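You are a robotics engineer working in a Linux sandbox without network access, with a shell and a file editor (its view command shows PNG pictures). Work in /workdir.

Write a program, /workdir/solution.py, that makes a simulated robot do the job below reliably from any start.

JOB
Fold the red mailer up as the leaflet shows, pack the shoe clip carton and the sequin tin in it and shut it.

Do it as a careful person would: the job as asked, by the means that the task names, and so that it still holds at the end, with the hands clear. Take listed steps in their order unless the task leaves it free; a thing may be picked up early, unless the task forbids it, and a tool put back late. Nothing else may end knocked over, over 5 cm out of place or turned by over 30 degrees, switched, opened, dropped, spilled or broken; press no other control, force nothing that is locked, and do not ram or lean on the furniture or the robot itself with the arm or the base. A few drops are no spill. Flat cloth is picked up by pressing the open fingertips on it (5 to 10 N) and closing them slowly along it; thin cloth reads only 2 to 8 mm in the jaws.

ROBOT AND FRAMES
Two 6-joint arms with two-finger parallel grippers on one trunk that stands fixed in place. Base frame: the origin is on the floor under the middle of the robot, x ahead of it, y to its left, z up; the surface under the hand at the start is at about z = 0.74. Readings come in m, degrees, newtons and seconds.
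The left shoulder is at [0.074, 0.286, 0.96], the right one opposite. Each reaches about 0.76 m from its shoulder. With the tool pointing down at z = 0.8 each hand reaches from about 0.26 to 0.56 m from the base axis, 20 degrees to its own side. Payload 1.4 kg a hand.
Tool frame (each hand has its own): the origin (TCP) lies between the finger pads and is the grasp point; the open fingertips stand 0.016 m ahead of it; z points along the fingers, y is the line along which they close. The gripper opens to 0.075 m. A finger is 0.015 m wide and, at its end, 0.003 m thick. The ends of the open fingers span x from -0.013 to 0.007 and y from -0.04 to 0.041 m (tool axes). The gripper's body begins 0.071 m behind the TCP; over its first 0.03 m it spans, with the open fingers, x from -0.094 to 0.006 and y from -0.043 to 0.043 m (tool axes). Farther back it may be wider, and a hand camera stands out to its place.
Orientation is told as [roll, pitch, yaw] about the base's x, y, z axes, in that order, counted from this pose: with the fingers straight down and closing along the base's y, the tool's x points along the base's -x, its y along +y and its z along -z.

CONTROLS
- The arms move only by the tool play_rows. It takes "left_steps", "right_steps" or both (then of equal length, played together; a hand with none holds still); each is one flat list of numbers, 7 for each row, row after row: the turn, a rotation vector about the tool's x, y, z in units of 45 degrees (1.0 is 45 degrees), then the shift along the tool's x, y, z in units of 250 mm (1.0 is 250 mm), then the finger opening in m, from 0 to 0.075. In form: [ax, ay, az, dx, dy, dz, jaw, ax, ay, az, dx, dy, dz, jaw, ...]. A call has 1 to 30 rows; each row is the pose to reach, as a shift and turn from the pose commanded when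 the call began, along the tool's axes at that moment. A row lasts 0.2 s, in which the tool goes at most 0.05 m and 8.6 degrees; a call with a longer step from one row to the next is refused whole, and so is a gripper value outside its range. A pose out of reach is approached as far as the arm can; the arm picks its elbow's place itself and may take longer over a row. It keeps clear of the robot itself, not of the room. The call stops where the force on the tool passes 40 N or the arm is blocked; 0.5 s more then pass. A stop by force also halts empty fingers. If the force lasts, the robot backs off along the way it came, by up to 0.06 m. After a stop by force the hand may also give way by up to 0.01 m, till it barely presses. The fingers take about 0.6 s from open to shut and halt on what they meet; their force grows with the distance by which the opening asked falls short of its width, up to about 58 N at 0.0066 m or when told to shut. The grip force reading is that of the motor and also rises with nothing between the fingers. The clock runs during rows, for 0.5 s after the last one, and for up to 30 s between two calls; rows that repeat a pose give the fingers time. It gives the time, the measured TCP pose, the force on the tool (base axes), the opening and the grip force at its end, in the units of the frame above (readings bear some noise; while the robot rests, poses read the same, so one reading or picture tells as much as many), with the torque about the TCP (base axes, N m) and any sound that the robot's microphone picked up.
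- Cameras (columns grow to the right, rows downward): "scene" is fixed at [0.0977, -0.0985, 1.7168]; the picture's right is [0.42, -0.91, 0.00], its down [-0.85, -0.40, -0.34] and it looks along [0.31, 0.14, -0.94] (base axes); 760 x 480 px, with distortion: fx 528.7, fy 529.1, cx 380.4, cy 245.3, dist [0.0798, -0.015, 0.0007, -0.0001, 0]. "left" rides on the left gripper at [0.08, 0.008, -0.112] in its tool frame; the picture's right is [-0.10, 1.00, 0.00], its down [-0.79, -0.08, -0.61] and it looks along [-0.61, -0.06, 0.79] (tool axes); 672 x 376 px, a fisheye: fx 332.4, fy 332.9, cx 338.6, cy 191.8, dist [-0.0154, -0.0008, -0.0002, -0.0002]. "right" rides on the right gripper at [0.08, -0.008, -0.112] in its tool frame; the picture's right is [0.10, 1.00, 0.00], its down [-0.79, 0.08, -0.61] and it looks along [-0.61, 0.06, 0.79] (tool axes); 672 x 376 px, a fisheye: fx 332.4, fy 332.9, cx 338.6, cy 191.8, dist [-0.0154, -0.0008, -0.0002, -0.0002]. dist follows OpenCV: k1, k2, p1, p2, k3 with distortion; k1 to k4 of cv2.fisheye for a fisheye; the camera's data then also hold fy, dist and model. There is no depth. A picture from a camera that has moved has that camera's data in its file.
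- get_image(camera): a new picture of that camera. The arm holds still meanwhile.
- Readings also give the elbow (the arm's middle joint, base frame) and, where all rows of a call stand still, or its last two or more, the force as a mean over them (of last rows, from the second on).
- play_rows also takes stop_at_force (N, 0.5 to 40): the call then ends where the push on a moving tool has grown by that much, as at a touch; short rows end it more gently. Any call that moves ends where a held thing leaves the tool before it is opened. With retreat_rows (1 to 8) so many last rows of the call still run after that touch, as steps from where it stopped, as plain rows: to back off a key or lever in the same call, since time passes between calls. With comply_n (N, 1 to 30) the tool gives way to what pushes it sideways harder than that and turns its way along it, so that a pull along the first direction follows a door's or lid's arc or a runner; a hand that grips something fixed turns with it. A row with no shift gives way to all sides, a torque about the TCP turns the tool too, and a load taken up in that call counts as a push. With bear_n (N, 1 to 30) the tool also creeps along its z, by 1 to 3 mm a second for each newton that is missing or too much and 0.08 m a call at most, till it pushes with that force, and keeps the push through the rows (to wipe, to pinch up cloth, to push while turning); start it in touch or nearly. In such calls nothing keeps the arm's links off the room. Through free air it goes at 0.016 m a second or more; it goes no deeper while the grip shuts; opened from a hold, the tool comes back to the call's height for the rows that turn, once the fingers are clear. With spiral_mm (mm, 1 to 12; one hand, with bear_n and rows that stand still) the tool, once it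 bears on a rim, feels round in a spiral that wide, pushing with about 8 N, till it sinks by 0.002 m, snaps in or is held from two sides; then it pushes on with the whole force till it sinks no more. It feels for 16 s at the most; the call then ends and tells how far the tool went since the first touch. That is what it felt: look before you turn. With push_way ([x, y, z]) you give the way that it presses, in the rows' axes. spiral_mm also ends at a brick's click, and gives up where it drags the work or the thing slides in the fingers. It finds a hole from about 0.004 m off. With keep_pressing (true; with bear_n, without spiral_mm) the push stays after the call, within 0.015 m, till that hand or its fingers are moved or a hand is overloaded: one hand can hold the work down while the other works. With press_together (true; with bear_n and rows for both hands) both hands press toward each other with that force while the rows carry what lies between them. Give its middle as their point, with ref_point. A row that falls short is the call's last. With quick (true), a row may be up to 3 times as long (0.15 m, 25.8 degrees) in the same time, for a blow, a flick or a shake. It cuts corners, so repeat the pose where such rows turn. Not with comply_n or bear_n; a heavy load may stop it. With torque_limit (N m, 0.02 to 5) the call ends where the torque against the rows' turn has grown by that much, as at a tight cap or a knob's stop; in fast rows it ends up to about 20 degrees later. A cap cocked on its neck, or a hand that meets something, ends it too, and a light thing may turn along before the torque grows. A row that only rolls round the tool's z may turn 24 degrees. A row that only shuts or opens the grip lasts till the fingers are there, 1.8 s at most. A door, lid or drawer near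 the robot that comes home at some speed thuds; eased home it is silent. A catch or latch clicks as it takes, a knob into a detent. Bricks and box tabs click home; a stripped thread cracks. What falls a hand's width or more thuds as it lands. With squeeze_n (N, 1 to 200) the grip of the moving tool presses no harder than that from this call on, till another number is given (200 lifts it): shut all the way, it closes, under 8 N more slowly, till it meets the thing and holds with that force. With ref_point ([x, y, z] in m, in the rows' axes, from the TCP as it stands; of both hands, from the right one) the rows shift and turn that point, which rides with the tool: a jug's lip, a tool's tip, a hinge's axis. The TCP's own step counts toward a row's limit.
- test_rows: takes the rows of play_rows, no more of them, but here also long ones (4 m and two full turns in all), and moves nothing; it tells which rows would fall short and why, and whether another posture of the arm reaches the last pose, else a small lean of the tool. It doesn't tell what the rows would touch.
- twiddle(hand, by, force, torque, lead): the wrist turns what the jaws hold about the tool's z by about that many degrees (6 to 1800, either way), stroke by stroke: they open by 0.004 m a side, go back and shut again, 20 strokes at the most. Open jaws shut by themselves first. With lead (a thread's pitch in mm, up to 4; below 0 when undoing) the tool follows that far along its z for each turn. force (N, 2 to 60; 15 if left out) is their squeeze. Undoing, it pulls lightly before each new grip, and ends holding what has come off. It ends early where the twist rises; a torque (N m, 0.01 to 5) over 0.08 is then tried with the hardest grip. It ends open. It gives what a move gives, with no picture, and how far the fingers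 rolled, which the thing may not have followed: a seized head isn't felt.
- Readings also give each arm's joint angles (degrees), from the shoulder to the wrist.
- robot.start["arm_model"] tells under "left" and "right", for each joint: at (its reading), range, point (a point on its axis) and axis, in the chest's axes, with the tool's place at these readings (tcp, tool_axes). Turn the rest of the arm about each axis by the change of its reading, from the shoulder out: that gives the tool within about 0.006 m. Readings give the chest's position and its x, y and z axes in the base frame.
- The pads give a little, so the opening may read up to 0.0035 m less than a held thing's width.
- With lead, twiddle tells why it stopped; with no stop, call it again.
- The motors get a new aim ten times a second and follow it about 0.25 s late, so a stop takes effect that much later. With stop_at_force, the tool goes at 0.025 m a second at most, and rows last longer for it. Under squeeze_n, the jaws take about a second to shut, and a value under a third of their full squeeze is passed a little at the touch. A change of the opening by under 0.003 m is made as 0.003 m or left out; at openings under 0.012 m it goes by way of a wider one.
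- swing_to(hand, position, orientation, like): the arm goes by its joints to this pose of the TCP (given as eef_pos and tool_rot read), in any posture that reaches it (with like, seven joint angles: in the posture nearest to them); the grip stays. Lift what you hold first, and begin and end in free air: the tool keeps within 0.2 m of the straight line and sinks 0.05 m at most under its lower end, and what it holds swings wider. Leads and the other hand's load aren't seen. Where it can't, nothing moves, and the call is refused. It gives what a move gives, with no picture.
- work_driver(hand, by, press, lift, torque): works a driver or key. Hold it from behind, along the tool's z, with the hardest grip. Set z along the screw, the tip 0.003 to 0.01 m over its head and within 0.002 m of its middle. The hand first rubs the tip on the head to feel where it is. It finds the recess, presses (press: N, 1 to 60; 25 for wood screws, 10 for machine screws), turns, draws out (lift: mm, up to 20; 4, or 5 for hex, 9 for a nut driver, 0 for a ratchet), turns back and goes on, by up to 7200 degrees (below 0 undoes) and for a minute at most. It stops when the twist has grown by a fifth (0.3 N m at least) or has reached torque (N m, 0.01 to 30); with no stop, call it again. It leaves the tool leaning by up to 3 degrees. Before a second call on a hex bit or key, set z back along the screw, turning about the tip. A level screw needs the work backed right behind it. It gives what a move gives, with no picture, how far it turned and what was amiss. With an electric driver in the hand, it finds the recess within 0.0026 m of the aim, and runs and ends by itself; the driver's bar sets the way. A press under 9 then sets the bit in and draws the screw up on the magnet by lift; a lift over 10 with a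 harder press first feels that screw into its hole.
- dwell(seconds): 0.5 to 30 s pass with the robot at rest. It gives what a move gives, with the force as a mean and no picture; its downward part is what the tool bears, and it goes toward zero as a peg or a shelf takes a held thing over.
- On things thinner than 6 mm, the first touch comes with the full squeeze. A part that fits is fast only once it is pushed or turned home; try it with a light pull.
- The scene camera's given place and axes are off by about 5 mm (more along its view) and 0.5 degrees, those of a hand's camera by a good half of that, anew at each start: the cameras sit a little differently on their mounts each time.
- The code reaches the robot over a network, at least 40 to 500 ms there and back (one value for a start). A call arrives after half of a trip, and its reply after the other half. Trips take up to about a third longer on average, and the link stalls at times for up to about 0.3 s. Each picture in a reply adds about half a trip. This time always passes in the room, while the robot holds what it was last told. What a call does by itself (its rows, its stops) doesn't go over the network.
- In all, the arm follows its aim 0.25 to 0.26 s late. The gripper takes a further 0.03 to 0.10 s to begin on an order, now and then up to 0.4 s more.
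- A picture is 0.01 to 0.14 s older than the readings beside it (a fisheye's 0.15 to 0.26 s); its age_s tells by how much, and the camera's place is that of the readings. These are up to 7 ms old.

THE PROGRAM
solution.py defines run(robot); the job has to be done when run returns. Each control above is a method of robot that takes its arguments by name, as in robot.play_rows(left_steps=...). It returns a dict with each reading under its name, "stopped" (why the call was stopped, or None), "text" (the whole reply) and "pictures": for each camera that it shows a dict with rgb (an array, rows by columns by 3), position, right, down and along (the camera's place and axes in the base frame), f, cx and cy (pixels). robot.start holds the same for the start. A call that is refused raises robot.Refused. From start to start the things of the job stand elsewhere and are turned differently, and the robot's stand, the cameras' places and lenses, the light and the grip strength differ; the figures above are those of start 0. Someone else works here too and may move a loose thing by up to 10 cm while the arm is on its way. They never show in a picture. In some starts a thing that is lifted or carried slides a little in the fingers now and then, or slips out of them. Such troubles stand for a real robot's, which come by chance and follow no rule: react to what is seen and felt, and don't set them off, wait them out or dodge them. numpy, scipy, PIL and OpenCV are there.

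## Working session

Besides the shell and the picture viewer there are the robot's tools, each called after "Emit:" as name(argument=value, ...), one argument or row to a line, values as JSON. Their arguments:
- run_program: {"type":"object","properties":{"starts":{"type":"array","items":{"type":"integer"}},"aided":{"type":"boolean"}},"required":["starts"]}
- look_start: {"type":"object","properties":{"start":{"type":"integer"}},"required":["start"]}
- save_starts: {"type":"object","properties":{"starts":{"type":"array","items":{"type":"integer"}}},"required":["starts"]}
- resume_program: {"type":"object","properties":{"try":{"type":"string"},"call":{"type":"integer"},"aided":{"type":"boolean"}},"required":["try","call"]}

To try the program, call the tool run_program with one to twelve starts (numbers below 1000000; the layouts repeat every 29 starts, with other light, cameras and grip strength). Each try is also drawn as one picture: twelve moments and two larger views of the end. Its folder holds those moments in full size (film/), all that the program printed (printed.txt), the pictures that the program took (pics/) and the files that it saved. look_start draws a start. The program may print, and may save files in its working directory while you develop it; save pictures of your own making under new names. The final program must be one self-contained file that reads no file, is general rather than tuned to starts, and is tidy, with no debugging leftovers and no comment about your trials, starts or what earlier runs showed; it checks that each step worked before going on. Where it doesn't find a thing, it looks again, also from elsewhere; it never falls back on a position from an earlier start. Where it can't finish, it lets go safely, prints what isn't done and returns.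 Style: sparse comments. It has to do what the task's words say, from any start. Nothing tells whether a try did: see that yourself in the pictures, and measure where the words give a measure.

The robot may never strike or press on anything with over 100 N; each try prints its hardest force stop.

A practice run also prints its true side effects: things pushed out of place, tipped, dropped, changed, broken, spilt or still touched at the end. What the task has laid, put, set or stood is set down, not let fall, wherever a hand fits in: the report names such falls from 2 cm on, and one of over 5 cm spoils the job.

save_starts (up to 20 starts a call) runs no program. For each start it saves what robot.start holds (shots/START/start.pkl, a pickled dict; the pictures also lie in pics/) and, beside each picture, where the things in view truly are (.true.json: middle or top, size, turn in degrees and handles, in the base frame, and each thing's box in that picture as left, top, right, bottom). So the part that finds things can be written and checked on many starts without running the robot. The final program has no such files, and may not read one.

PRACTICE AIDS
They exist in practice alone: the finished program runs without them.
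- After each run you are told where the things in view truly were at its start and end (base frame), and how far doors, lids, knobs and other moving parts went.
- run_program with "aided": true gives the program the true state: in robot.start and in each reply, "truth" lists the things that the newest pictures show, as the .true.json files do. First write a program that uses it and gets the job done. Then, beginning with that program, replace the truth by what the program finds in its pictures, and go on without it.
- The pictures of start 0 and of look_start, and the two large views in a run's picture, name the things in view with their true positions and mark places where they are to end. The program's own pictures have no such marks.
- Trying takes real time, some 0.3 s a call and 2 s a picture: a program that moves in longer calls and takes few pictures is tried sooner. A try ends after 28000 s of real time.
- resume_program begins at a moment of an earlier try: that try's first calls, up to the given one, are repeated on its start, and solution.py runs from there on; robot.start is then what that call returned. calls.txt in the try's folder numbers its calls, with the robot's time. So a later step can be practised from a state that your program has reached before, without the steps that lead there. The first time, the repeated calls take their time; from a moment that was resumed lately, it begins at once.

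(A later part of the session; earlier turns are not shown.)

```bash
cd /workdir && ls && ls src w | head -100 && wc -l src/* && cat w/e38.py
```

```text
__pycache__
mk
old
pics
runs
shots
solution.py
src
start0
w
src:
a_core.py
b_vis.py
c_job.py
d_fold.py
x_dev.py

w:
a.py
an10.py
an11.py
an12.py
an13.py
an14.py
an15.py
an16.py
an17.py
an18.py
an19.py
an2.py
an20.py
an3.py
an4.py
an5.py
an6.py
an7.py
an8.py
an9.py
body.npy
caps.npy
chk.py
coll.pkl
d1.py
d10.py
d11.py
d12.py
d13.py
d14.py
d15.py
d16.py
d17.py
d18.py
d2.py
d3.py
d4.py
d5.py
d6.py
d7.py
d8.py
d9.py
des.py
dry.py
e1.py
e10.py
e11.py
e12.py
e13.py
e14.py
e15.py
e16.py
e17.py
e18.py
e19.py
e2.py
e20.py
e21.py
e22.py
e23.py
e24.py
e25.py
e26.py
e27.py
e28.py
e29.py
e3.py
e30.py
e31.py
e32.py
e33.py
e34.py
e35.py
e36.py
e37.py
e38.py
e4.py
e5.py
e6.py
e7.py
e8.py
e9.py
fr.pkl
geo.py
jd.py
kin.py
leaf0.png
lib0.py
m0.png
m1.png
m2.png
m3.png
  335 src/a_core.py
  315 src/b_vis.py
  216 src/c_job.py
  194 src/d_fold.py
   79 src/x_dev.py
 1139 total
def run(robot):
    g=Dev(robot); L,R=g.arms; g.quiet=False
    R.aim=R.pose(); g.go({R:[To(load=0*Z)]}); print(g.shut(R,9)); g.carry(R,(400,20,0)); g.look(L)
    for w in 'back','front':
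        away=g.prop(L,w); print(g.shut(R,40)); g.go({L:away},14); print(g.shut(R,9))
    g.park(L); g.go({R:[To(jaw=40),To(),To()]}); g.look(None)
```

```bash
cd /workdir && cat src/d_fold.py
```

```text
class Folder(Hands):
    def front_wall(self):
        pusher, holder = self.right, self.left
        self.prise(holder, (-36.5, 40), -X, hand(-90), (7, 14, 21, 28, 35))
        self.wait(3)
        self.let_go(holder)
        self.expect(holder, {'front': 14})
        R = hand(-92, 27, 42)

        def shape(t):
            r, over = keyed(t, (70, 58.5, 13), (100, 47, 0))
            moment, skew = keyed(t, (rest, 0, 35), (36, 380, 25), (70, 270, 8), (100, 270, 0), (150, 270, -20))
            T = rot(Y, t)
            edge = vec(-51.5, 55, CARD / 2) + T @ [-r, 0, -CARD / 2]
            tip = edge + min(over, (edge[2] - 11) / -R[2, 2]) * R[:, 2]
            return To(tip + 25 * R[:, 1], R, 50, moment / r * T @ [sin(skew) / cos(skew), 0, 1]), T, {'front': t}

        self.hold(holder, 12, 15, hand(-30, -16, 38), 0, 20)
        rest = self.angle(pusher, 'front')
        w, = unloaded(shape, rest)
        self.travel(pusher, To(w.p + [-10, 0, 45], R, OPEN), hold=2)
        self.look(pusher)
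        rest = self.angle(pusher, 'front')
        w, = unloaded(shape, rest)
        self.go({pusher: [To(w.p + [-12, 0, 25], jaw=50), To(w.p + [-10, 0, 0], step=5)]})
        self.settle(pusher)
        self.sweep(pusher, shape, [rest, 25, 38, 55, 78, 102, 125, 142, 150])
        self.wait(3)
        self.go({pusher: unloaded(shape, 140, 120, 100, 75)}, 12)
        self.expect(holder, {'front': 85})
        self.go({pusher: [behind(self.aim(pusher), 50)], holder: self.lift_off(holder)})
        self.park()

    def back_wall(self):
        lifter, holder = self.left, self.right

        def lift(t, rest=0):
            r, v, sweep, toe, moment, skew = keyed(
                t, (0, 100, 62, -32, -20, 0, 0), (12, 101, 61, -22, -22, 380, 0), (30, 103, 59, -6, -23, 380, 0),
                (45, 104, 58, 7, -19, 340, 0), (70, 104, 58, 20, -6, 270, 0), (90, 104, 58, 24, 4, 270, 0),
                (120, 100, 58, 22, 14, 270, 8))
            T = rot(Y, -t)
            R = aimed(slant(T, sweep, toe), -rot(Y, -min(t, 21 + 0.7 * t))[:, 2])
            tip = np.maximum(vec(51.5, v, CARD / 2) + T @ [r, 0, -CARD / 2], [-99, 0, 3.3])
            moment *= np.clip((t - rest) / (rest + 1), 0, 1)
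            return To(tip - OPEN / 2 * R[:, 1], R, OPEN, moment / r * T @ [-sin(skew), 0, 1]), T, {'back': t}

        def shove(t):
            r, v, sweep, toe, moment, skew = keyed(
                t, (52, 100, 58, 27, 0, 0, 0), (66, 100, 55, 25, 2, 0, 0), (90, 85, 50, 25, 10, 110, 5),
                (120, 56, 45, 25, 26, 265, 18), (140, 52, 45, 18, 38, 400, 18), (150, 52, 45, 14, 42, 480, 15))
            T = rot(Y, -t)
            way = slant(T, sweep, toe)
            R = aimed(way, np.cross(way, T[:, 2]))
            tip = vec(51.5, v, CARD / 2) + T @ [r, 0, -CARD / 2] - 6 * R[:, 0]
            return To(tip, R, 0, moment / r * T @ [-sin(skew), 0, 1]), T, {'back': t}

        w, = unloaded(lift, 0)
        outside = w.p - 62 * w.R[:, 2] * [1, 1, 0]
        self.travel(lifter, To(outside + 25 * Z, w.R, OPEN))
        self.go({lifter: [To(outside + 3 * Z)]}, 8, hold=1)
        self.prise(holder, (37.5, 92), X, hand(-90, 0, 22), [6], squeeze=17)
        self.expect(holder, {'back': 9})
        self.go({lifter: [To(w.p + 2 * Z)]}, 14, hold=1)
        self.let_go(holder)
        self.hold(holder, 6, 62, hand(-95, 0, 28), 0, 20)
        self.sweep(lifter, lift, [0, 15, 35, 60, 80], limit=1.5)
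        self.go({lifter: unloaded(lift, 70, 55, 42)}, 16)
        self.expect(holder, {'back': 42})
        self.go({holder: self.lift_off(holder)})
        self.hold(holder, 0, 190, hand(-90, 0, 30), OPEN, 18)
        self.sweep(lifter, lambda t: lift(t, 40), [42, 62, 80, 100, 120], limit=1.5)
        self.go({lifter: unloaded(lift, 108, 92, 76, 62)}, 16)
        self.expect(holder, {'back': 60})
        self.go({lifter: [behind(self.aim(lifter), 90)]})
        w, = unloaded(shove, 52)
        self.travel(lifter, behind(w, 70))
        self.go({lifter: [w]}, 16)
        self.sweep(lifter, shove, [55, 85, 108, 128, 140, 146])
        self.wait(3)
        self.go({lifter: unloaded(shove, 135, 120, 105, 90, 72)}, 16)
        self.expect(holder, {'back': 80})
        self.go({lifter: [behind(self.aim(lifter), 80)], holder: self.lift_off(holder)})
        self.park()

    def grip_front(self, arm):
        lean = 90 - self.angle(arm, 'front')
        at = vec(-51.5 - 30 * sin(lean), 45, 30)
        self.travel(arm, To(at + 45 * Z, hand(-90, lean, 20), 45))
        self.go({arm: [To(at)]}, 12, hold=1)
        self.settle(arm)
        self.demand(self.shut(arm, 25) < 6, 'the front wall is not between the fingers')

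    def carry(self, arm, goal):
        """Slide the mailer to another place by the wall in the hand."""
        w = self.aim(arm)
        self.belief.reset(self.belief.PLACE, goal, [4, 4, 2])
        self.go({arm: [To(w.p + Z, w.R, load=0 * Z)]}, 8, hold=1)
        self.go({arm: [To(w.p, load=-3 * Z)]}, 8, hold=1)

    def release(self, arm, jaw=35):
        self.go({arm: [To(load=0 * Z), To(jaw=jaw), To(), To(), behind(self.aim(arm), 45)]}, 15)
        self.park(arm)

    def ear(self, arm, wall):
        name, ahead = 'left %s ear' % wall, 1 if wall == 'back' else -1
        upright, rest = self.angle(arm, wall), self.angle(arm, name)
        ends = min(upright + 3, 88)
        stances = {'back': [(0, 0, 0, 57), (25, -10, 26, 56), (45, -40, 40, 48), (65, -72, 38, 48), (90, -82, 30, 48)],
                   'front': [(0, -90, 11, 43), (90, -90, 6, 47), (145, -90, -8, 48)]}[wall]

        def shape(t, farther=0):
            # The fingertips spiral down and outward, so that their friction draws the wall upright.
            lean, height, reach = keyed(t, (0, upright, 82, 30), (70, 88, 76, 33), (115, ends, 75, 33))
            moment = np.interp(t - rest, [0, 15, 35, 80], [0, 60, 80, 80])
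            return against(name, (height * ahead, 85 + reach + farther), hand(*keyed(t, *stances)),
                           {wall: lean, name: t}, moment)

        w, T, _ = shape(rest)
        w = To(w.p - 8 * T[:, 2], w.R, 0)
        self.travel(arm, behind(w, 35))
        self.go({arm: [w]}, 10)
        self.sweep(arm, shape, [rest] + [t for t in (30, 60, 90, 120, 146) if t > rest + 10], limit=1)
        self.wait(2)
        back = unloaded(lambda t: shape(t, 3), 135, 120, 100, 78)
        self.expect(arm, {name: 80})
        self.go({arm: back + [To(back[-1].p + 20 * Y), behind(To(back[-1].p + 20 * Y, back[-1].R), 20)]}, 14)

    def hold_floor(self, arm):
        self.hold(arm, -10, 32, hand(0, 22, 8), 0, 14)

    def flap(self, outer, top, inner, reach):
        """A point on the outside of the inner wall, the wall's axes (normal last) and the angles."""
        angles = {'left outer': outer, 'left top': top, 'left inner': inner}
        T, t = unfold((0, 0, 0), [angles.get(crease, 0) for crease in CREASES])['left inner']
        return T @ [-18, 154.1 + reach, -CARD / 2] + t - TABLE * Z, T, angles

    def raise_side(self, arm):
        rest = [self.angle(arm, 'left ' + name) for name in ('outer', 'top', 'inner')]

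        def shape(t):
            bend = np.interp(t, [0, 30], [0, 11])
            tip, T, angles = self.flap(rest[0] + t, rest[1] + bend, rest[2] + bend, 38)
            R = hand(0, 0, np.interp(t, [0, 40, 80], [69, 62, 52]))
            return To(tip - 25 * R[:, 1], R, 50, np.interp(t, [0, 30], [0, 2]) * T[:, 2]), T, angles

        R = hand(0, 0, 69)
        self.travel(arm, To(vec(-18, 222, 25) - 25 * R[:, 1], R, 50))
        self.go({arm: [To(vec(-18, 222, 8) - 25 * R[:, 1])]}, 6)
        self.settle(arm)
        self.go({arm: [To(vec(-18, 220, 3.3) - 25 * R[:, 1]), To(vec(-18, 192, 3.8) - 25 * R[:, 1])]}, 6)
        self.sweep(arm, shape, [0, 15, 35, 60, 80], limit=1)
        back = unloaded(shape, 65, 50, 35, 20)
        self.expect(arm, {'left outer': 35, 'left top': rest[1] + 4, 'left inner': rest[2] + 4}, 6)
        self.go({arm: back + [behind(back[-1], 35)]}, 16)

    def roll_side(self, arm):
        rest = [self.angle(arm, 'left ' + name) for name in ('outer', 'top', 'inner')]
        start, bent = sum(rest), rest[1] + rest[2]

        def shape(t):
            outer = np.interp(t, [start, start + 50, 115 + bent], [rest[0], rest[0] + 28, 90])
            fold = t - outer
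            tip, T, angles = self.flap(outer, fold / 2, fold / 2, 37)
            out, back = keyed(t, (60, 52, 10), (130, 50, 18), (155, 30, 22), (180, 18, 24), (210, 4, 24), (240, 0, 24))
            R = hand(0, back, out)
            tip = tip + np.interp(t, [150, 220], [3, 0]) * R[:, 1] + 6 * sin(back) * max(0, -T[2, 2]) * Z
            jaw = np.clip((91 - tip[1]) / R[1, 1], 12, 50) if t > 180 else 50
            push = np.interp(t, [start, start + 50, 115 + bent, 145 + bent], [0, 2, 2, 4.5]) * T[:, 2]
            lacking = 190 - np.cross(tip - [0, 88, 0], push)[0] if t > 180 else 0
            return To(tip + jaw / 2 * R[:, 1], R, jaw, push - np.clip(lacking / tip[2], 0, 5) * Y), T, angles

        w, T, _ = shape(start)
        self.travel(arm, To(w.p - 22 * T[:, 2], w.R, 50))
        self.sweep(arm, shape, [start, start + 25] + [t for t in range(105, 186, 20) if t > start + 35], limit=1.5)
        self.let_up(self.other(arm))
        self.sweep(arm, shape, [185, 200, 220, 240, 260], limit=1)

    def prop(self, arm, wall):
        """Push the front or the back wall upright from outside, and stay there."""
        rest, ahead = self.angle(arm, wall), 1 if wall == 'back' else -1

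        def shape(t):
            R = hand(-90, 14, 40) if wall == 'front' else hand(0, t - 102, 62)
            return against(wall, (102 * ahead, 70), R, {wall: t}, 5 * max(t - rest, 0))

        w, T, _ = shape(rest)
        w = To(w.p - 7 * T[:, 2], w.R, 0)
        self.travel(arm, behind(w, 40))
        self.go({arm: [w]}, 12)
        self.sweep(arm, shape, [rest, 88, 93], limit=1)
        return unloaded(shape, 85)[0], w, behind(w, 40)
```

```bash
cd /workdir && cat src/a_core.py
```

```text
import cv2
import numpy as np
from scipy.ndimage import map_coordinates
from scipy.spatial.distance import cdist
from scipy.spatial.transform import Rotation

# Millimetres, newtons and degrees throughout; only joint vectors are in radians.
X, Y, Z = np.eye(3)
TABLE = 740.0
DOWN = np.diag([-1.0, 1.0, -1.0])
TIP = np.array([0.0, 0.0, 16.0])
OPEN = 75.0
JOINTS = [0, 1, 3, 4, 5, 6]
STIFFNESS = np.array([80e3, 80e3, 80e3, 10e3, 10e3, 10e3])
LAG = np.array([0, 0, 0, 0.4, 0.4, 0.4])
SLACK = np.radians([[0.38, 1.2, 0.72, 0.77, 0.85, 0.65], [0.38, 1.7, 0.9, 0.82, 1.15, 0.67]])
PLAY = np.radians([0.16, 0.12, 0, 0, 0.1, 0.04])
SAG = np.radians([0, 0.07, 0, 0.33, 0.2, 0]) * 14e-3
MOUNT = {'left': ([80.1, 7.8, -127.6], [-28.45, -31.37, 91.77]),
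         'right': ([79.9, -7.8, -127.6], [-30.57, -27.72, 81.09])}
HOME = np.radians([30, 40, 90, 40, 80, 0])


def make_balls():
    """An arm as rows of: link (hand, wrist, wrist, forearm), centre, side of the jaws it rides on, radius."""
    rods = [(0, (-3, -33, -86), (-3, 33, -86), 0, 10), (0, (-84, -33, -86), (-84, 33, -86), 0, 10),
            (0, (-44, 0, -115), (-44, 0, -170), 0, 29), (0, (82, 2, -137), (82, 10, -137), 0, 16),
            (0, (0, 0, -132), (70, 6, -132), 0, 9), (1, (1, 5, 35), (42, 6, 31), 0, 34),
            (2, (79, -2, -85), (78, 0, -55), 0, 26), (2, (5, -11, -5), (-20, 22, 20), 0, 38),
            (2, (0, 0, 0), (63, 10, -15), 0, 18), (3, (17, -30, 45), (230, 10, 15), 0, 30)]
    for s in (-1, 1):
        rods += [(0, (2, s, -3), (0, 14 * s, -70), s, 4), (0, (-2, s, -4), (-70, 12 * s, -62), s, 4),
                 (0, (-10, 4 * s, -22), (-35, 14 * s, -66), s, 5), (0, (-4, 34 * s, -86), (-84, 34 * s, -86), 0, 10)]
    return np.array([(link, *p, s, r) for link, a, b, s, r in rods
                     for p in np.linspace(a, b, int(np.linalg.norm(np.subtract(a, b)) / max(r, 10)) + 2)])


BALLS = make_balls()


class Failed(Exception):
    pass


def spin(axis, angle):
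    x, y, z = axis
    c, s = np.cos(angle), np.sin(angle)
    k = 1 - c
    return np.array([[c + x * x * k, x * y * k - z * s, x * z * k + y * s],
                     [x * y * k + z * s, c + y * y * k, y * z * k - x * s],
                     [x * z * k - y * s, y * z * k + x * s, c + z * z * k]])


def rot(axis, degrees):
    return spin(axis, np.radians(degrees))


def exp(degrees):
    angle = np.linalg.norm(degrees)
    return rot(np.asarray(degrees) / angle, angle) if angle > 1e-10 else np.eye(3)


def log(R):
    w = np.array([R[2, 1] - R[1, 2], R[0, 2] - R[2, 0], R[1, 0] - R[0, 1]]) / 2
    s, c = np.linalg.norm(w), (np.trace(R) - 1) / 2
    if c < -0.9:
        return Rotation.from_matrix(R).as_rotvec(degrees=True)
    return np.degrees(w * np.arctan2(s, c) / s if s > 1e-12 else w)


def wrap(degrees):
    return (degrees + 180) % 360 - 180


def stance(yaw=0.0, lean=0.0, toward=0.0):
    """Tool axes: fingers down, turned by yaw, the wrist leaning toward a bearing."""
    a = np.radians(toward)
    return rot([-np.sin(a), np.cos(a), 0], lean) @ rot(Z, yaw) @ DOWN


def aimed(way, across):
    """Tool axes: fingers along way, closing as nearly as may be along across."""
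    y = across - (across @ way) * way
    y /= np.linalg.norm(y)
    return np.c_[np.cross(y, way), y, way]


class Arm:
    """Kinematics of the fingertips.

    errors: joint offsets (6), shift (3) and tilt (2) of the stand, camera mount (6), local rest (6).
    """

    def __init__(self, start, name):
        model = start['arm_model'][name]
        chest = np.array(start['chest position'])
        self.name, self.side = name, 1 if name == 'left' else -1
        self.zero = np.radians(model['at'])[JOINTS]
        self.limits = np.radians(model['range'])[JOINTS]
        self.points = (np.array(model['point'])[JOINTS] + chest) * 1e3
        axes = np.array(model['axis'])[JOINTS]
        self.axes = axes / np.linalg.norm(axes, axis=1)[:, None]
        self.tool = Rotation.from_matrix(np.array(model['tool_axes']).T).as_matrix()
        self.tip = (np.array(model['tcp']) + chest) * 1e3 + self.tool @ TIP
        self.errors = np.zeros(23)
        self.slack = self.usual = SLACK
        self.lead = np.zeros(6)
        self.load = np.zeros(6)
        self.read(start)
        self.sent = self.q.copy()
        self.adrift = True
        self.aim = self.pose()
        self.jaw = min(self.width, OPEN)

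    def read(self, reply):
        n = self.name
        R = Rotation.from_euler('xyz', reply[n + '_tool_rot'], degrees=True).as_matrix() @ DOWN
        p = np.array(reply[n + '_eef_pos']) * 1e3 + R @ TIP
        self.q = self.inverse(p, R, np.radians(reply[n + '_joint angles'])[JOINTS])[0]
        self.width = reply[n + '_width'] * 1e3
        self.force, self.grip = np.array(reply[n + '_ft_force']), reply[n + '_grasp_force']

    def forward(self, q):
        R, t = np.eye(3), np.zeros(3)
        axes, points = np.empty((6, 3)), np.empty((6, 3))
        for i in range(6):
            axes[i], points[i] = R @ self.axes[i], R @ self.points[i] + t
            R = R @ spin(self.axes[i], q[i] - self.zero[i])
            t = points[i] - R @ self.points[i]
        return R @ self.tip + t, R @ self.tool, axes, points

    def torques(self, q, load):
        p, _, axes, points = self.forward(q)
        return np.cross(axes, p - points) @ load[:3] + axes @ load[3:]

    def burden(self, q):
        """How the joints' friction grows with the weight that they bear."""
        p, R, axes, points = self.forward(q)
        centre = p - 130 * R[:, 2]
        return np.array([1, 0.15 + abs(np.cross(axes[1], points[2] + points[3] + centre - 3 * points[1])[2]) / 1100,
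                         1, 1, 0.75 + abs(np.cross(axes[4], centre - points[4])[2]) / 130, 1])

    def band(self, q):
        """How far each joint's command has to run ahead of it."""
        return self.lead * np.where(self.lead > 0, *self.slack) * self.burden(q)

    def lacking(self):
        """The push that would take the fingertips the rest of the way to their aim."""
        J = np.array([self.torques(self.q, np.r_[e, 0, 0, 0]) for e in np.eye(3)])
        return np.linalg.solve(J / STIFFNESS @ J.T, self.aim[0] - self.pose()[0])

    def inverse(self, p, R, q, margin=-0.05, offset=0.0):
        low, high = self.limits[:, 0] + margin, self.limits[:, 1] - margin
        for _ in range(40):
            at, turn, axes, points = self.forward(q + offset)
            miss = np.r_[p - at, 100 * np.radians(log(R @ turn.T))]
            if miss @ miss < 1e-4:
                break
            J = np.vstack([np.cross(axes, at - points).T, 100 * axes.T])
            pull = J.T @ miss
            J[:, ((q <= low) & (pull < 0)) | ((q >= high) & (pull > 0))] = 0
            step = np.linalg.solve(J.T @ J + 10 * np.eye(6), J.T @ miss)
            if np.abs(step).max() < 1e-5:
                break
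            q = np.clip(q + step * min(1, 0.4 / np.abs(step).max()), low, high)
        return q, np.linalg.norm(miss)

    def offset(self, q, errors):
        p, R, axes, points = self.forward(q)
        return np.radians(errors[:6]) - SAG * np.cross(axes, p - 130 * R[:, 2] - points)[:, 2]

    def pose(self, q=None, errors=None):
        """Where the fingertips truly are."""
        q = self.q - PLAY * self.lead if q is None else q
        e = self.errors if errors is None else errors
        p, R = self.forward(q + self.offset(q, e))[:2]
        tilt = exp([e[9], e[10], 0])
        return self.points[0] + tilt @ (p - self.points[0]) + e[6:9] + e[17:20], exp(e[20:]) @ tilt @ R

    def solve(self, p, R, q):
        e = self.errors
        tilt = exp([e[9], e[10], 0])
        p = self.points[0] + tilt.T @ (p - self.points[0] - e[6:9] - e[17:20])
        return self.inverse(p, tilt.T @ exp(e[20:]).T @ R, q, 0.045, self.offset(q, e))

    def balls(self, q, jaw, true=False):
        p, R, axes, points = self.forward(q + self.offset(q, self.errors) * true)
        s, d = self.side, (points[3] - points[2]) / np.linalg.norm(points[3] - points[2])
        frames = np.array([R * [1, s, 1]] + [np.c_[x, y, z] for x, y, z in (
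            (s * axes[4], np.cross(axes[4], R[:, 2]), -R[:, 2]),
            (s * axes[4], s * axes[3], s * np.cross(axes[4], axes[3])), (d, s * axes[3], np.cross(d, axes[3])))])
        link = BALLS[:, 0].astype(int)
        local = BALLS[:, 1:4] + BALLS[:, 4:5] * jaw / 2 * Y
        origins = np.array([p, *points[[5, 3, 2]]]) + (self.pose(q)[0] - p) * true
        return np.einsum('nij,nj->ni', frames[link], local) + origins[link]

    def camera(self, p, R, errors):
        place, turn = MOUNT[self.name]
        return p + R @ (place + errors[11:14]), R @ exp(errors[14:17]) @ exp(turn)


class To:
    """A waypoint of the fingertips; what is left out stays. load is a push, or a push and a moment."""

    def __init__(self, p=None, R=None, jaw=None, load=None, step=None):
        self.p, self.R, self.jaw, self.step = p, R, jaw, step
        self.load = None if load is None else np.r_[load, np.zeros(6)][:6]


class Rig:
    def __init__(self, robot):
        self.robot = robot
        self.left, self.right = self.arms = [Arm(robot.start, n) for n in ('left', 'right')]
        self.heard = ''

    def note(self, reply):
        for arm in self.arms:
            arm.read(reply)
        self.heard += ' '.join(line for line in reply['text'].split('\n')
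                               if not line.startswith(('clock', 'left_', 'right_', 'chest', 'left joints', 'right joints')))
        return reply

    def wait(self, seconds=0.5):
        self.note(self.robot.dwell(seconds=seconds))

    def anchor(self, arm):
        """Make the commanded pose known again, in free air."""
        q = arm.q
        p, R = arm.forward(q)[:2]
        self.note(self.robot.swing_to(
            hand=arm.name, position=((p - R @ TIP) / 1e3).tolist(),
            orientation=Rotation.from_matrix(R @ DOWN).as_euler('xyz', degrees=True).tolist()))
        arm.sent, arm.adrift = q, False
        arm.lead, arm.load, arm.aim = np.zeros(6), np.zeros(6), arm.pose()

    def sample(self, paths, step):
        last = {arm: (*arm.aim, arm.jaw, arm.load) for arm in paths}
        rows = {arm: [] for arm in paths}
        for i in range(max(map(len, paths.values()))):
            goal, count = {}, 1
            for arm, path in paths.items():
                w = path[i] if i < len(path) else To()
                goal[arm] = [old if new is None else new
                             for old, new in zip(last[arm], (w.p, w.R, w.jaw, w.load))]
                pace = w.step or step
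                far = np.linalg.norm(goal[arm][0] - last[arm][0]) / pace
                turn = np.linalg.norm(log(last[arm][1].T @ goal[arm][1])) / min(7, pace / 2)
                count = max(count, int(np.ceil(max(far, turn) - 0.05)))
            for arm in paths:
                (p, R, _, load), (p1, R1, jaw, load1) = last[arm], goal[arm]
                w = log(R.T @ R1)
                rows[arm] += [(p + (p1 - p) * f, R @ exp(w * f), jaw, load + (load1 - load) * f)
                              for f in np.arange(1, count + 1) / count]
            last = goal
        return rows

    def move(self, paths, step=30.0, hold=0, **options):
        """Play the waypoints, leading each joint by its friction's dead band."""
        rows = self.sample(paths, step)
        wanted, plan = {}, {arm: [] for arm in paths}
        for arm in paths:
            q, wanted[arm], arm.miss = arm.q, [], 0
            for p, R, _, _ in rows[arm]:
                q, miss = arm.solve(p, R, q)
                arm.miss = max(arm.miss, miss)
                wanted[arm].append(q)
        at = {arm: arm.solve(*arm.aim, arm.q)[0] if arm.load.any() else arm.q for arm in paths}
        begin = dict(at)
        jaw = {arm: arm.jaw for arm in paths}
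        push = {arm: arm.torques(arm.q, arm.load) / STIFFNESS for arm in paths}
        for k in range(len(rows[arm])):
            reverse = False
            for arm in paths:
                change = wanted[arm][k] - at[arm]
                lead = np.where(np.abs(change) > 0.002, np.sign(change), arm.lead)
                reverse |= bool(np.any((lead != arm.lead)[:3] & (np.abs(change)[:3] > 0.005)))
                arm.lead = lead
            if reverse and step < 15:
                for arm in paths:
                    plan[arm].append((at[arm] + arm.band(at[arm]) + push[arm], jaw[arm]))
            for arm in paths:
                q = wanted[arm][k]
                ahead = LAG * (wanted[arm][min(k + 1, len(rows[arm]) - 1)] - q)
                at[arm] = np.where(np.abs(q - at[arm]) > 0.002, q, at[arm])
                jaw[arm], push[arm] = rows[arm][k][2], arm.torques(q, rows[arm][k][3]) / STIFFNESS
                plan[arm].append((at[arm] + arm.band(at[arm]) + arm.lead * PLAY + push[arm] + ahead, jaw[arm]))
        for arm in paths:
            plan[arm] += plan[arm][-1:] * hold
            p, R, arm.jaw, arm.load = rows[arm][-1]
            arm.aim, arm.travel = (p, R), wanted[arm][-1] - begin[arm]
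        return self.play(plan, options)

    def play(self, plan, options):
        poses = {arm: [(arm.sent, arm.jaw)] for arm in plan}
        for k in range(len(next(iter(plan.values())))):
            parts = 1
            for arm in plan:
                (p, R), (p1, R1) = (arm.forward(q)[:2] for q in (poses[arm][-1][0], plan[arm][k][0]))
                parts = max(parts, np.linalg.norm(p1 - p - (R1 - R) @ TIP) / 46, np.linalg.norm(log(R.T @ R1)) / 8)
            parts = int(np.ceil(parts))
            for arm in plan:
                q, (q1, jaw) = poses[arm][-1][0], plan[arm][k]
                q1 = np.clip(q1, arm.limits[:, 0] + 0.005, arm.limits[:, 1] - 0.005)
                poses[arm] += [(q + (q1 - q) * (i + 1) / parts, jaw) for i in range(parts)]
        for first in range(1, len(poses[arm]), 30):
            steps = {}
            for arm in plan:
                p0, R0 = arm.forward(arm.sent)[:2]
                steps[arm.name + '_steps'] = flat = []
                for arm.sent, jaw in poses[arm][first:first + 30]:
                    p, R = arm.forward(arm.sent)[:2]
                    flat += np.r_[log(R0.T @ R) / 45, R0.T @ (p - p0 - (R - R0) @ TIP) / 250, jaw / 1e3].tolist()
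            reply = self.note(self.robot.play_rows(**steps, **options))
            short = [arm for arm in self.arms if reply['stopped'] or arm.name + ' hand out of reach' in reply['text']]
            for arm in short:
                arm.sent, arm.aim, arm.adrift = arm.q.copy(), arm.pose(), True
                arm.lead, arm.load = np.zeros(6), np.zeros(6)
            if short:
                return False
        return True

    def learn(self, arm):
        """After a move through free air: adapt the dead bands to what was left over."""
        sure = (arm.travel * arm.lead > 0.002) & (arm.lead == [[1], [-1]])
        seen = np.clip((arm.sent - arm.q) * arm.lead / arm.burden(arm.q), 0.002, 0.045)
        arm.slack = arm.slack + 0.7 * (seen - arm.slack) * sure
        arm.usual = arm.usual + 0.08 * (seen - arm.usual) * sure

    def settle(self, *arms, within=1.2):
        for _ in range(3):
            arms = [arm for arm in arms if np.linalg.norm(arm.pose()[0] - arm.aim[0]) > within]
            for arm in arms:
                self.learn(arm)
            if arms:
                self.move({arm: [To()] for arm in arms}, 4)
```

```bash
cd /workdir && cat src/c_job.py src/x_dev.py
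```

```text
# Work on the mailer is written for the left arm in the mailer's own axes (u, v, height above
# the table) and mirrored for the right arm, so v always grows toward the arm's own side.


def vec(*parts):
    return np.array(parts, float)


def sin(degrees):
    return np.sin(np.radians(degrees))


def cos(degrees):
    return np.cos(np.radians(degrees))


def keyed(t, *rows):
    rows = np.array(rows, float)
    return [np.interp(t, rows[:, 0], column) for column in rows.T[1:]]


def hand(yaw, back=0.0, out=0.0):
    """Tool axes, the wrist leaning back toward the robot and out toward the arm's own side."""
    return rot(Y, -back) @ rot(X, -out) @ stance(yaw)


def rod(lean, bearing):
    return stance(bearing - 90, lean, bearing)


def slant(T, sweep, toe):
    """A way in from the side, swept toward the crease of a panel with the axes T and toed in toward it."""
    return T @ [-cos(toe) * sin(sweep), -cos(toe) * cos(sweep), sin(toe)]


def behind(w, by):
    return To(w.p - by * w.R[:, 2], w.R, w.jaw)


def unloaded(shape, *stops):
    return [To(w.p, w.R, w.jaw, 0 * Z) for w in (shape(t)[0] for t in stops)]


def against(name, point, R, angles, moment):
    """Shut fingers on the outside of a panel, turning it about its crease."""
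    panel = PANELS[name]
    T, t = unfold((0, 0, 0), [angles.get(crease, 0) for crease in CREASES])[name]
    t = t - TABLE * Z
    p = T @ [*point, -CARD / 2] + t
    f = np.linspace(0, 1, 60)[:, None, None]
    skin = np.concatenate([(h[:4] * (1 - f) + h[4:8] * f).reshape(-1, 3) for h in hand_hulls(p, R, 0, 1)[3:]])
    skin = (skin - t) @ T
    over = (skin @ panel.normals.T < (panel.outline * panel.normals).sum(1)).all(1)
    lever = np.linalg.norm(np.cross(panel.axis, [*point, 0] - panel.pivot))
    return To(p - T[:, 2] * (skin[over, 2].max() + CARD / 2), R, 0, moment / lever * T[:, 2]), T, angles


class Hands(Rig):
    """Moves in the mailer's axes."""

    def __init__(self, robot):
        super().__init__(robot)
        self.belief = Belief(self.arms)
        self.clutter = {}

    def other(self, arm):
        return self.arms[arm is self.left]

    def axes(self, arm):
        return rot(Z, self.belief.place[2]) * [1, arm.side, 1]

    def world(self, arm, w):
        B, origin = self.axes(arm), np.r_[self.belief.place[:2], TABLE]
        return To(None if w.p is None else origin + B @ w.p, None if w.R is None else B @ w.R * [1, arm.side, 1], w.jaw,
                  None if w.load is None else np.r_[B @ w.load[:3], arm.side * B @ w.load[3:]], w.step)

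    def aim(self, arm):
        B, origin = self.axes(arm), np.r_[self.belief.place[:2], TABLE]
        return To(B.T @ (arm.aim[0] - origin), B.T @ arm.aim[1] * [1, arm.side, 1])

    def crease(self, arm, name):
        return CREASES.index(name.replace('left', arm.name))

    def angle(self, arm, name):
        return self.belief.angles[self.crease(arm, name)]

    def expect(self, arm, angles, spread=3.0):
        for name, angle in angles.items():
            self.belief.reset([self.belief.ANGLES.start + self.crease(arm, name)], angle, spread)

    def demand(self, condition, trouble):
        if not condition:
            raise Failed(trouble)

    def go(self, paths, step=30.0, hold=0, **options):
        paths = {arm: [self.world(arm, w) for w in path] for arm, path in paths.items()}
        self.demand(self.move(paths, step, hold, **options), 'a move was cut short')

    def room(self, arm, postures, jaws):
        """For each posture, the least gap between the arm and everything else."""
        other = self.other(arm)
        read = np.array([arm.balls(q, jaw) for q, jaw in zip(postures, jaws)])
        P = np.array([arm.balls(q, jaw, True) for q, jaw in zip(postures, jaws)])
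        x, y, z = np.moveaxis(P, -1, 0)
        beside = cdist(read.reshape(-1, 3), other.balls(other.q, other.width)) - BALLS[:, 5]
        trunk = read[..., 0] - np.where(np.abs(read[..., 1]) < 140, 184, 170) + 999 * (BALLS[:, 0] == 3)
        gaps = [z - TABLE, trunk, beside.min(1).reshape(x.shape) - 10,
                np.maximum(z - TABLE - 260, 665 - x), np.max([z - TABLE - 100, 400 + y, 490 - x], 0)]
        for name, (R, t) in unfold(self.belief.place, self.belief.angles).items():
            panel, local = PANELS[name], (P - t) @ R
            outside = (local @ panel.normals.T - (panel.outline * panel.normals).sum(1)).max(-1)
            gaps.append(np.hypot(outside.clip(0), local[..., 2]) - CARD / 2)
        for centre, radius in self.clutter.values():
            gaps.append(np.maximum(np.hypot(x - centre[0], y - centre[1]) - radius, z - TABLE - 20))
        return (np.min(gaps, 0) - BALLS[:, 5]).min(1)

    def route(self, arm, goal, jaw):
        """Postures and openings that lead to a goal with room to spare."""
        ends, jaws = (arm.q, goal), (arm.jaw, jaw)
        tight, tips = self.room(arm, ends, jaws), [arm.pose(q) for q in ends]
        random, best = np.random.default_rng(0), (-np.inf,)
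        for attempt in range(150):
            size = min(attempt, 25) * 6
            stops = [ends[0]]
            for q, (p, R) in zip(ends, tips):
                shift = random.uniform([-0.5, -0.3, 0, 0], [0.5, 1, 1, 0.7]) * size
                via = arm.solve(p + shift[:3] * [1, arm.side, 1] - shift[3] * R[:, 2], R, q)[0]
                stops.append(via + random.normal(0, size / 1000, 6) * (attempt % 2))
            stops = np.clip(stops + [goal], arm.limits[:, 0] + 0.05, arm.limits[:, 1] - 0.05)
            legs = [np.linspace(a, b, int(np.ceil((np.abs(b - a) / [0.05, 0.05, 0.05, 0.1, 0.1, 0.12]).max())) + 1)[1:]
                    for a, b in zip(stops, stops[1:])]
            path = np.concatenate(legs + [[goal]])
            openings = np.where(np.arange(len(path)) < len(legs[0]) + len(legs[1]) // 2, *jaws)
            far = cdist([arm.forward(q)[0] for q in path], [arm.forward(q)[0] for q in ends])
            spare = (self.room(arm, path, openings) - (tight - 2 + far / 5).min(1).clip(None, 24)).min()
            best = max(best, (spare, -attempt, path, openings))
            if best[0] > -attempt / 20:
                break
        self.demand(best[0] > -12, 'no free way for the %s arm' % arm.name)
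        return best[2:]

    def travel(self, arm, w, hold=0):
        w = self.world(arm, w)
        goal, miss = arm.solve(w.p, w.R, HOME)
        self.demand(miss < 25, 'a place is out of the %s arm\'s reach' % arm.name)
        path = [To(*arm.pose(q), jaw) for q, jaw in zip(*self.route(arm, goal, arm.jaw if w.jaw is None else w.jaw))]
        arm.slack = arm.usual
        self.demand(self.move({arm: path}, 36, hold), 'a move was cut short')

    def hold(self, arm, u, v, R, jaw, push):
        """Press the card down on the table."""
        self.travel(arm, To(vec(u, v, 25), R, jaw))
        self.go({arm: [To(vec(u, v, 10), step=8), To(vec(u, v, 3), step=4), To(load=-push * Z / 2), To(load=-push * Z)]}, hold=1)

    def lift_off(self, arm, height=20.0):
        """Waypoints that take a hand up from where it presses."""
        p = self.aim(arm).p
        return [To(load=0 * Z), To(p + 8 * Z, step=8), To(p + height * Z)]

    def let_up(self, arm):
        self.go({arm: self.lift_off(arm, 30)})
        self.park(arm)

    def park(self, *arms):
        for arm in arms or self.arms:
            p = self.axes(arm).T @ (vec(390, 270 * arm.side, TABLE + 120) - np.r_[self.belief.place[:2], TABLE])
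            self.travel(arm, To(p, hand(-10 - self.belief.place[2] * arm.side, 0, 30), OPEN))

    def shut(self, arm, squeeze):
        self.go({arm: [To(jaw=0)]}, hold=5, squeeze_n=squeeze)
        for _ in range(4):
            width = arm.width
            self.wait()
            if width - arm.width < 0.5:
                break
        return arm.width

    def sweep(self, arm, shape, stops, limit=2.0, step=10.0):
        """Follow a panel round its crease; what the fingertips lag behind is made up by a harder push."""
        extra = np.zeros(3)
        for start, end in zip(stops, stops[1:]):
            path = []
            for t in np.linspace(start, end, int(abs(end - start) // 8) + 2)[1:]:
                w, T, angles = shape(t)
                w.load[:3] += T @ extra
                path.append(w)
            self.go({arm: path}, step)
            extra = np.clip(extra + 0.7 * (self.axes(arm) @ T).T @ arm.lacking(), -limit, limit)

    def prise(self, arm, pin, way, R, rolls, squeeze=24):
        """Pin the card with one finger, catch its edge with the other and roll the hand to lift that edge."""
        def rolled(angle, width, jaw=None):
            T = rot(np.cross(way, Z), angle)
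            half = width / 2 * T @ way
            at = vec(*pin, CARD + 6 * abs(R[2, 0])) + half + (71 - width) / 2 * way * (angle > 0)
            return To(at, T @ R, jaw, np.r_[-20 * Z, np.cross(half, 20 * Z) * (1 if angle > 0 else 0.2)])

        w = rolled(-2, OPEN)
        self.travel(arm, To(w.p + 45 * Z, w.R, OPEN))
        self.go({arm: [To(w.p + 30 * Z, step=12)]}, hold=2)
        self.look(arm)
        self.go({arm: [To(w.p + 7 * Z, w.R)]}, 6)
        self.settle(arm)
        self.go({arm: [To(w.p, step=4), w]}, hold=1)
        self.go({arm: [rolled(-2, 71, jaw=0)]}, hold=5, squeeze_n=squeeze)
        for angle in rolls:
            self.go({arm: [rolled(angle, max(arm.width, 50))]}, 6)
            self.demand(arm.width > 38, 'the edge slipped from under the finger')

    def let_go(self, arm):
        load = np.r_[self.axes(arm).T @ arm.load[:3], arm.side * self.axes(arm).T @ arm.load[3:]]
        w = self.aim(arm)
        self.go({arm: [To(load=load / 4), To(jaw=min(OPEN, max(arm.width, 50) + 6), load=0 * Z), To(),
                       To(w.p - 15 * w.R[:, 2], step=8), To(w.p - 25 * w.R[:, 2] + 10 * Z)]})


import re, pickle, os, sys, time, copy
np.set_printoptions(precision=1, suppress=True, linewidth=220)
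def ab(n): return ''.join(w[0] for w in n.split()) if ' ' in n else n[:2].replace('li','lid')
def ang(base=None,**k):
    a=np.zeros(16) if base is None else np.array(base,float)
    for n,v in k.items(): a[[ab(c) for c in CREASES].index(n)]=v
    return a
def ii(p): return '[%s]'%' '.join('%d'%round(x) for x in p)
TRUE={n:'red mailer '+(n+' wall' if n in('front','back') or n.endswith(('outer','inner')) else n.replace('top','wall top').replace('wing','lid wing').replace('tuck','tuck flap')) for n in CREASES}
class Spy:
    def __init__(s,robot):
        s._r=robot; s.start=robot.start; s.Refused=robot.Refused; s.truth={}; s.fresh=[]; s.n=0; s.clock=0; s.take(robot.start); s.shots=[]; s.last=np.zeros(16); s.lastp=np.zeros(4); s.text=''
    def take(s,r):
        s.clock=r.get('clock',s.clock); s.text=r['text']
        if 'truth' in r:
            for t in r['truth']: s.truth[t['name']]=t
            s.fresh=[t['name'] for t in r['truth']]
        return r
    def __getattr__(s,k):
        def f(**a):
            s.n+=1; return s.take(getattr(s._r,k)(**a))
        return f
    def place(s):
        m=s.truth['red mailer']; return np.array([m['centre'][0]*1e3,m['centre'][1]*1e3,wrap(m['yaw']+90)])
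    def now(s): return np.array([s.truth[TRUE[n]]['now'] if TRUE[n] in s.truth else 0 for n in CREASES])
    def news(s):
        if 'red mailer' not in s.truth: return ''
        a=s.now(); k=np.abs(a-s.last)>1.5; s.last=np.where(k,a,s.last); p=np.r_[s.place(),s.truth['red mailer'].get('tilt') or 0]
        t=' '.join('%s%.0f'%(ab(n),x) for n,x,c in zip(CREASES,a,k) if c)
        if np.abs(p-s.lastp).max()>1.5: s.lastp=p; t+=' box'+ii(p)
        return t
class Dev(Folder):
    def __init__(g,robot):
        if robot.start['clock']>0: g.restore(Spy(robot))
        else: super().__init__(Spy(robot)); g.more={'clutter':g.clutter}
        g.L,g.R=g.arms; g.quiet=True
    def save(g):
        pickle.dump(dict(arms=[a.__dict__ for a in g.arms],x=g.belief.x,P=g.belief.P,truth=g.robot.truth,n=g.robot.n,clock=g.robot.clock,more=getattr(g,'more',{})),open('state_%d.pkl'%g.robot.n,'wb'))
    def restore(g,spy):
        import base64; s=pickle.loads(base64.b64decode(STATE)); g.robot=spy; spy.n=s['n']; spy.truth={**s['truth'],**spy.truth}; g.heard=''
        g.left,g.right=g.arms=[Arm.__new__(Arm) for _ in 'lr']; g.more=s.get('more',{}); g.clutter=g.more.setdefault('clutter',{})
        for a,d in zip(g.arms,s['arms']): a.__dict__.update(d); a.__dict__.update({} if 'usual' in d else dict(usual=SLACK,slack=SLACK))
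        g.belief=Belief(g.arms); g.belief.x[:]=s['x']; g.belief.P=s['P']
        if abs(s['clock']-spy.clock)>2: print('CLOCK',s['clock'],spy.clock)
    def where(g):
        f=sys._getframe(2); o=[]
        while f and f.f_code.co_name!='run':
            if f.f_code.co_name not in('go','wait','move','look','tell'): o.append(f.f_code.co_name)
            f=f.f_back
        return o[0] if o else 'run'
    def tell(g,tag,arms=(),force=False):
        t=''; news=g.robot.news(); heard=re.sub(r'stops so far: \d+, the hardest at \d+ N','',g.heard).strip()[:130]
        for a in arms:
            e=g.axes(a).T@(a.pose()[0]-a.aim[0]); t+=' %s%se%s'%(a.name[0],ii(g.aim(a).p),ii(e))+(' MISS%.0f'%a.miss if getattr(a,'miss',0)>1 else '')+(' w%.1f'%a.width if abs(a.width-a.jaw)>2 else '')
            force|=np.abs(e).max()>9 or getattr(a,'miss',0)>1
        g.save()
        if news or heard or force or not g.quiet: print('#%d %s%s | %s %s'%(g.robot.n,tag,t,news,heard))
        g.heard=''
    def move(g,paths,*a,**k):
        ok=super().move(paths,*a,**k); g.tell(g.where(),list(paths)); return ok
    def wait(g,s=.5): super().wait(s); g.tell('wait')
    def shoot(g,arm=None):
        name=arm.name if arm else 'scene'; v=View(g.robot.get_image(camera=name)['pictures'][name],arm); b=g.belief
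        g.robot.shots.append(dict(n=g.robot.n,name=name,x=b.x.copy(),P=b.P.copy(),arms=[(a.q,a.lead,a.width) for a in g.arms],truth=copy.deepcopy(g.robot.truth),fresh=g.robot.fresh,now=g.robot.now()))
        pickle.dump(g.robot.shots,open('shots.pkl','wb')); return v
    def look(g,*arms):
        b=g.belief; t=''
        for i,a in enumerate(arms):
            v=g.shoot(a)
            if not i:
                b.reset(b.ANGLES,g.robot.now(),2); b.reset(b.PLACE,g.robot.place()+g.more.get('off',[1.7,-7,.2]),[4,4,1.5])
            t+=ii(b.update(v).sum(1))
        g.more['off']=b.place-g.robot.place(); g.tell('look %s off%s'%(t,g.more['off']),force=True)
    def demand(g,c,t):
        if not c:
            print('DEMAND',t,g.robot.text[-300:] if 'short' in t else '')
            if 'short' in t or getattr(g,'strict',False): raise Failed(t)
```

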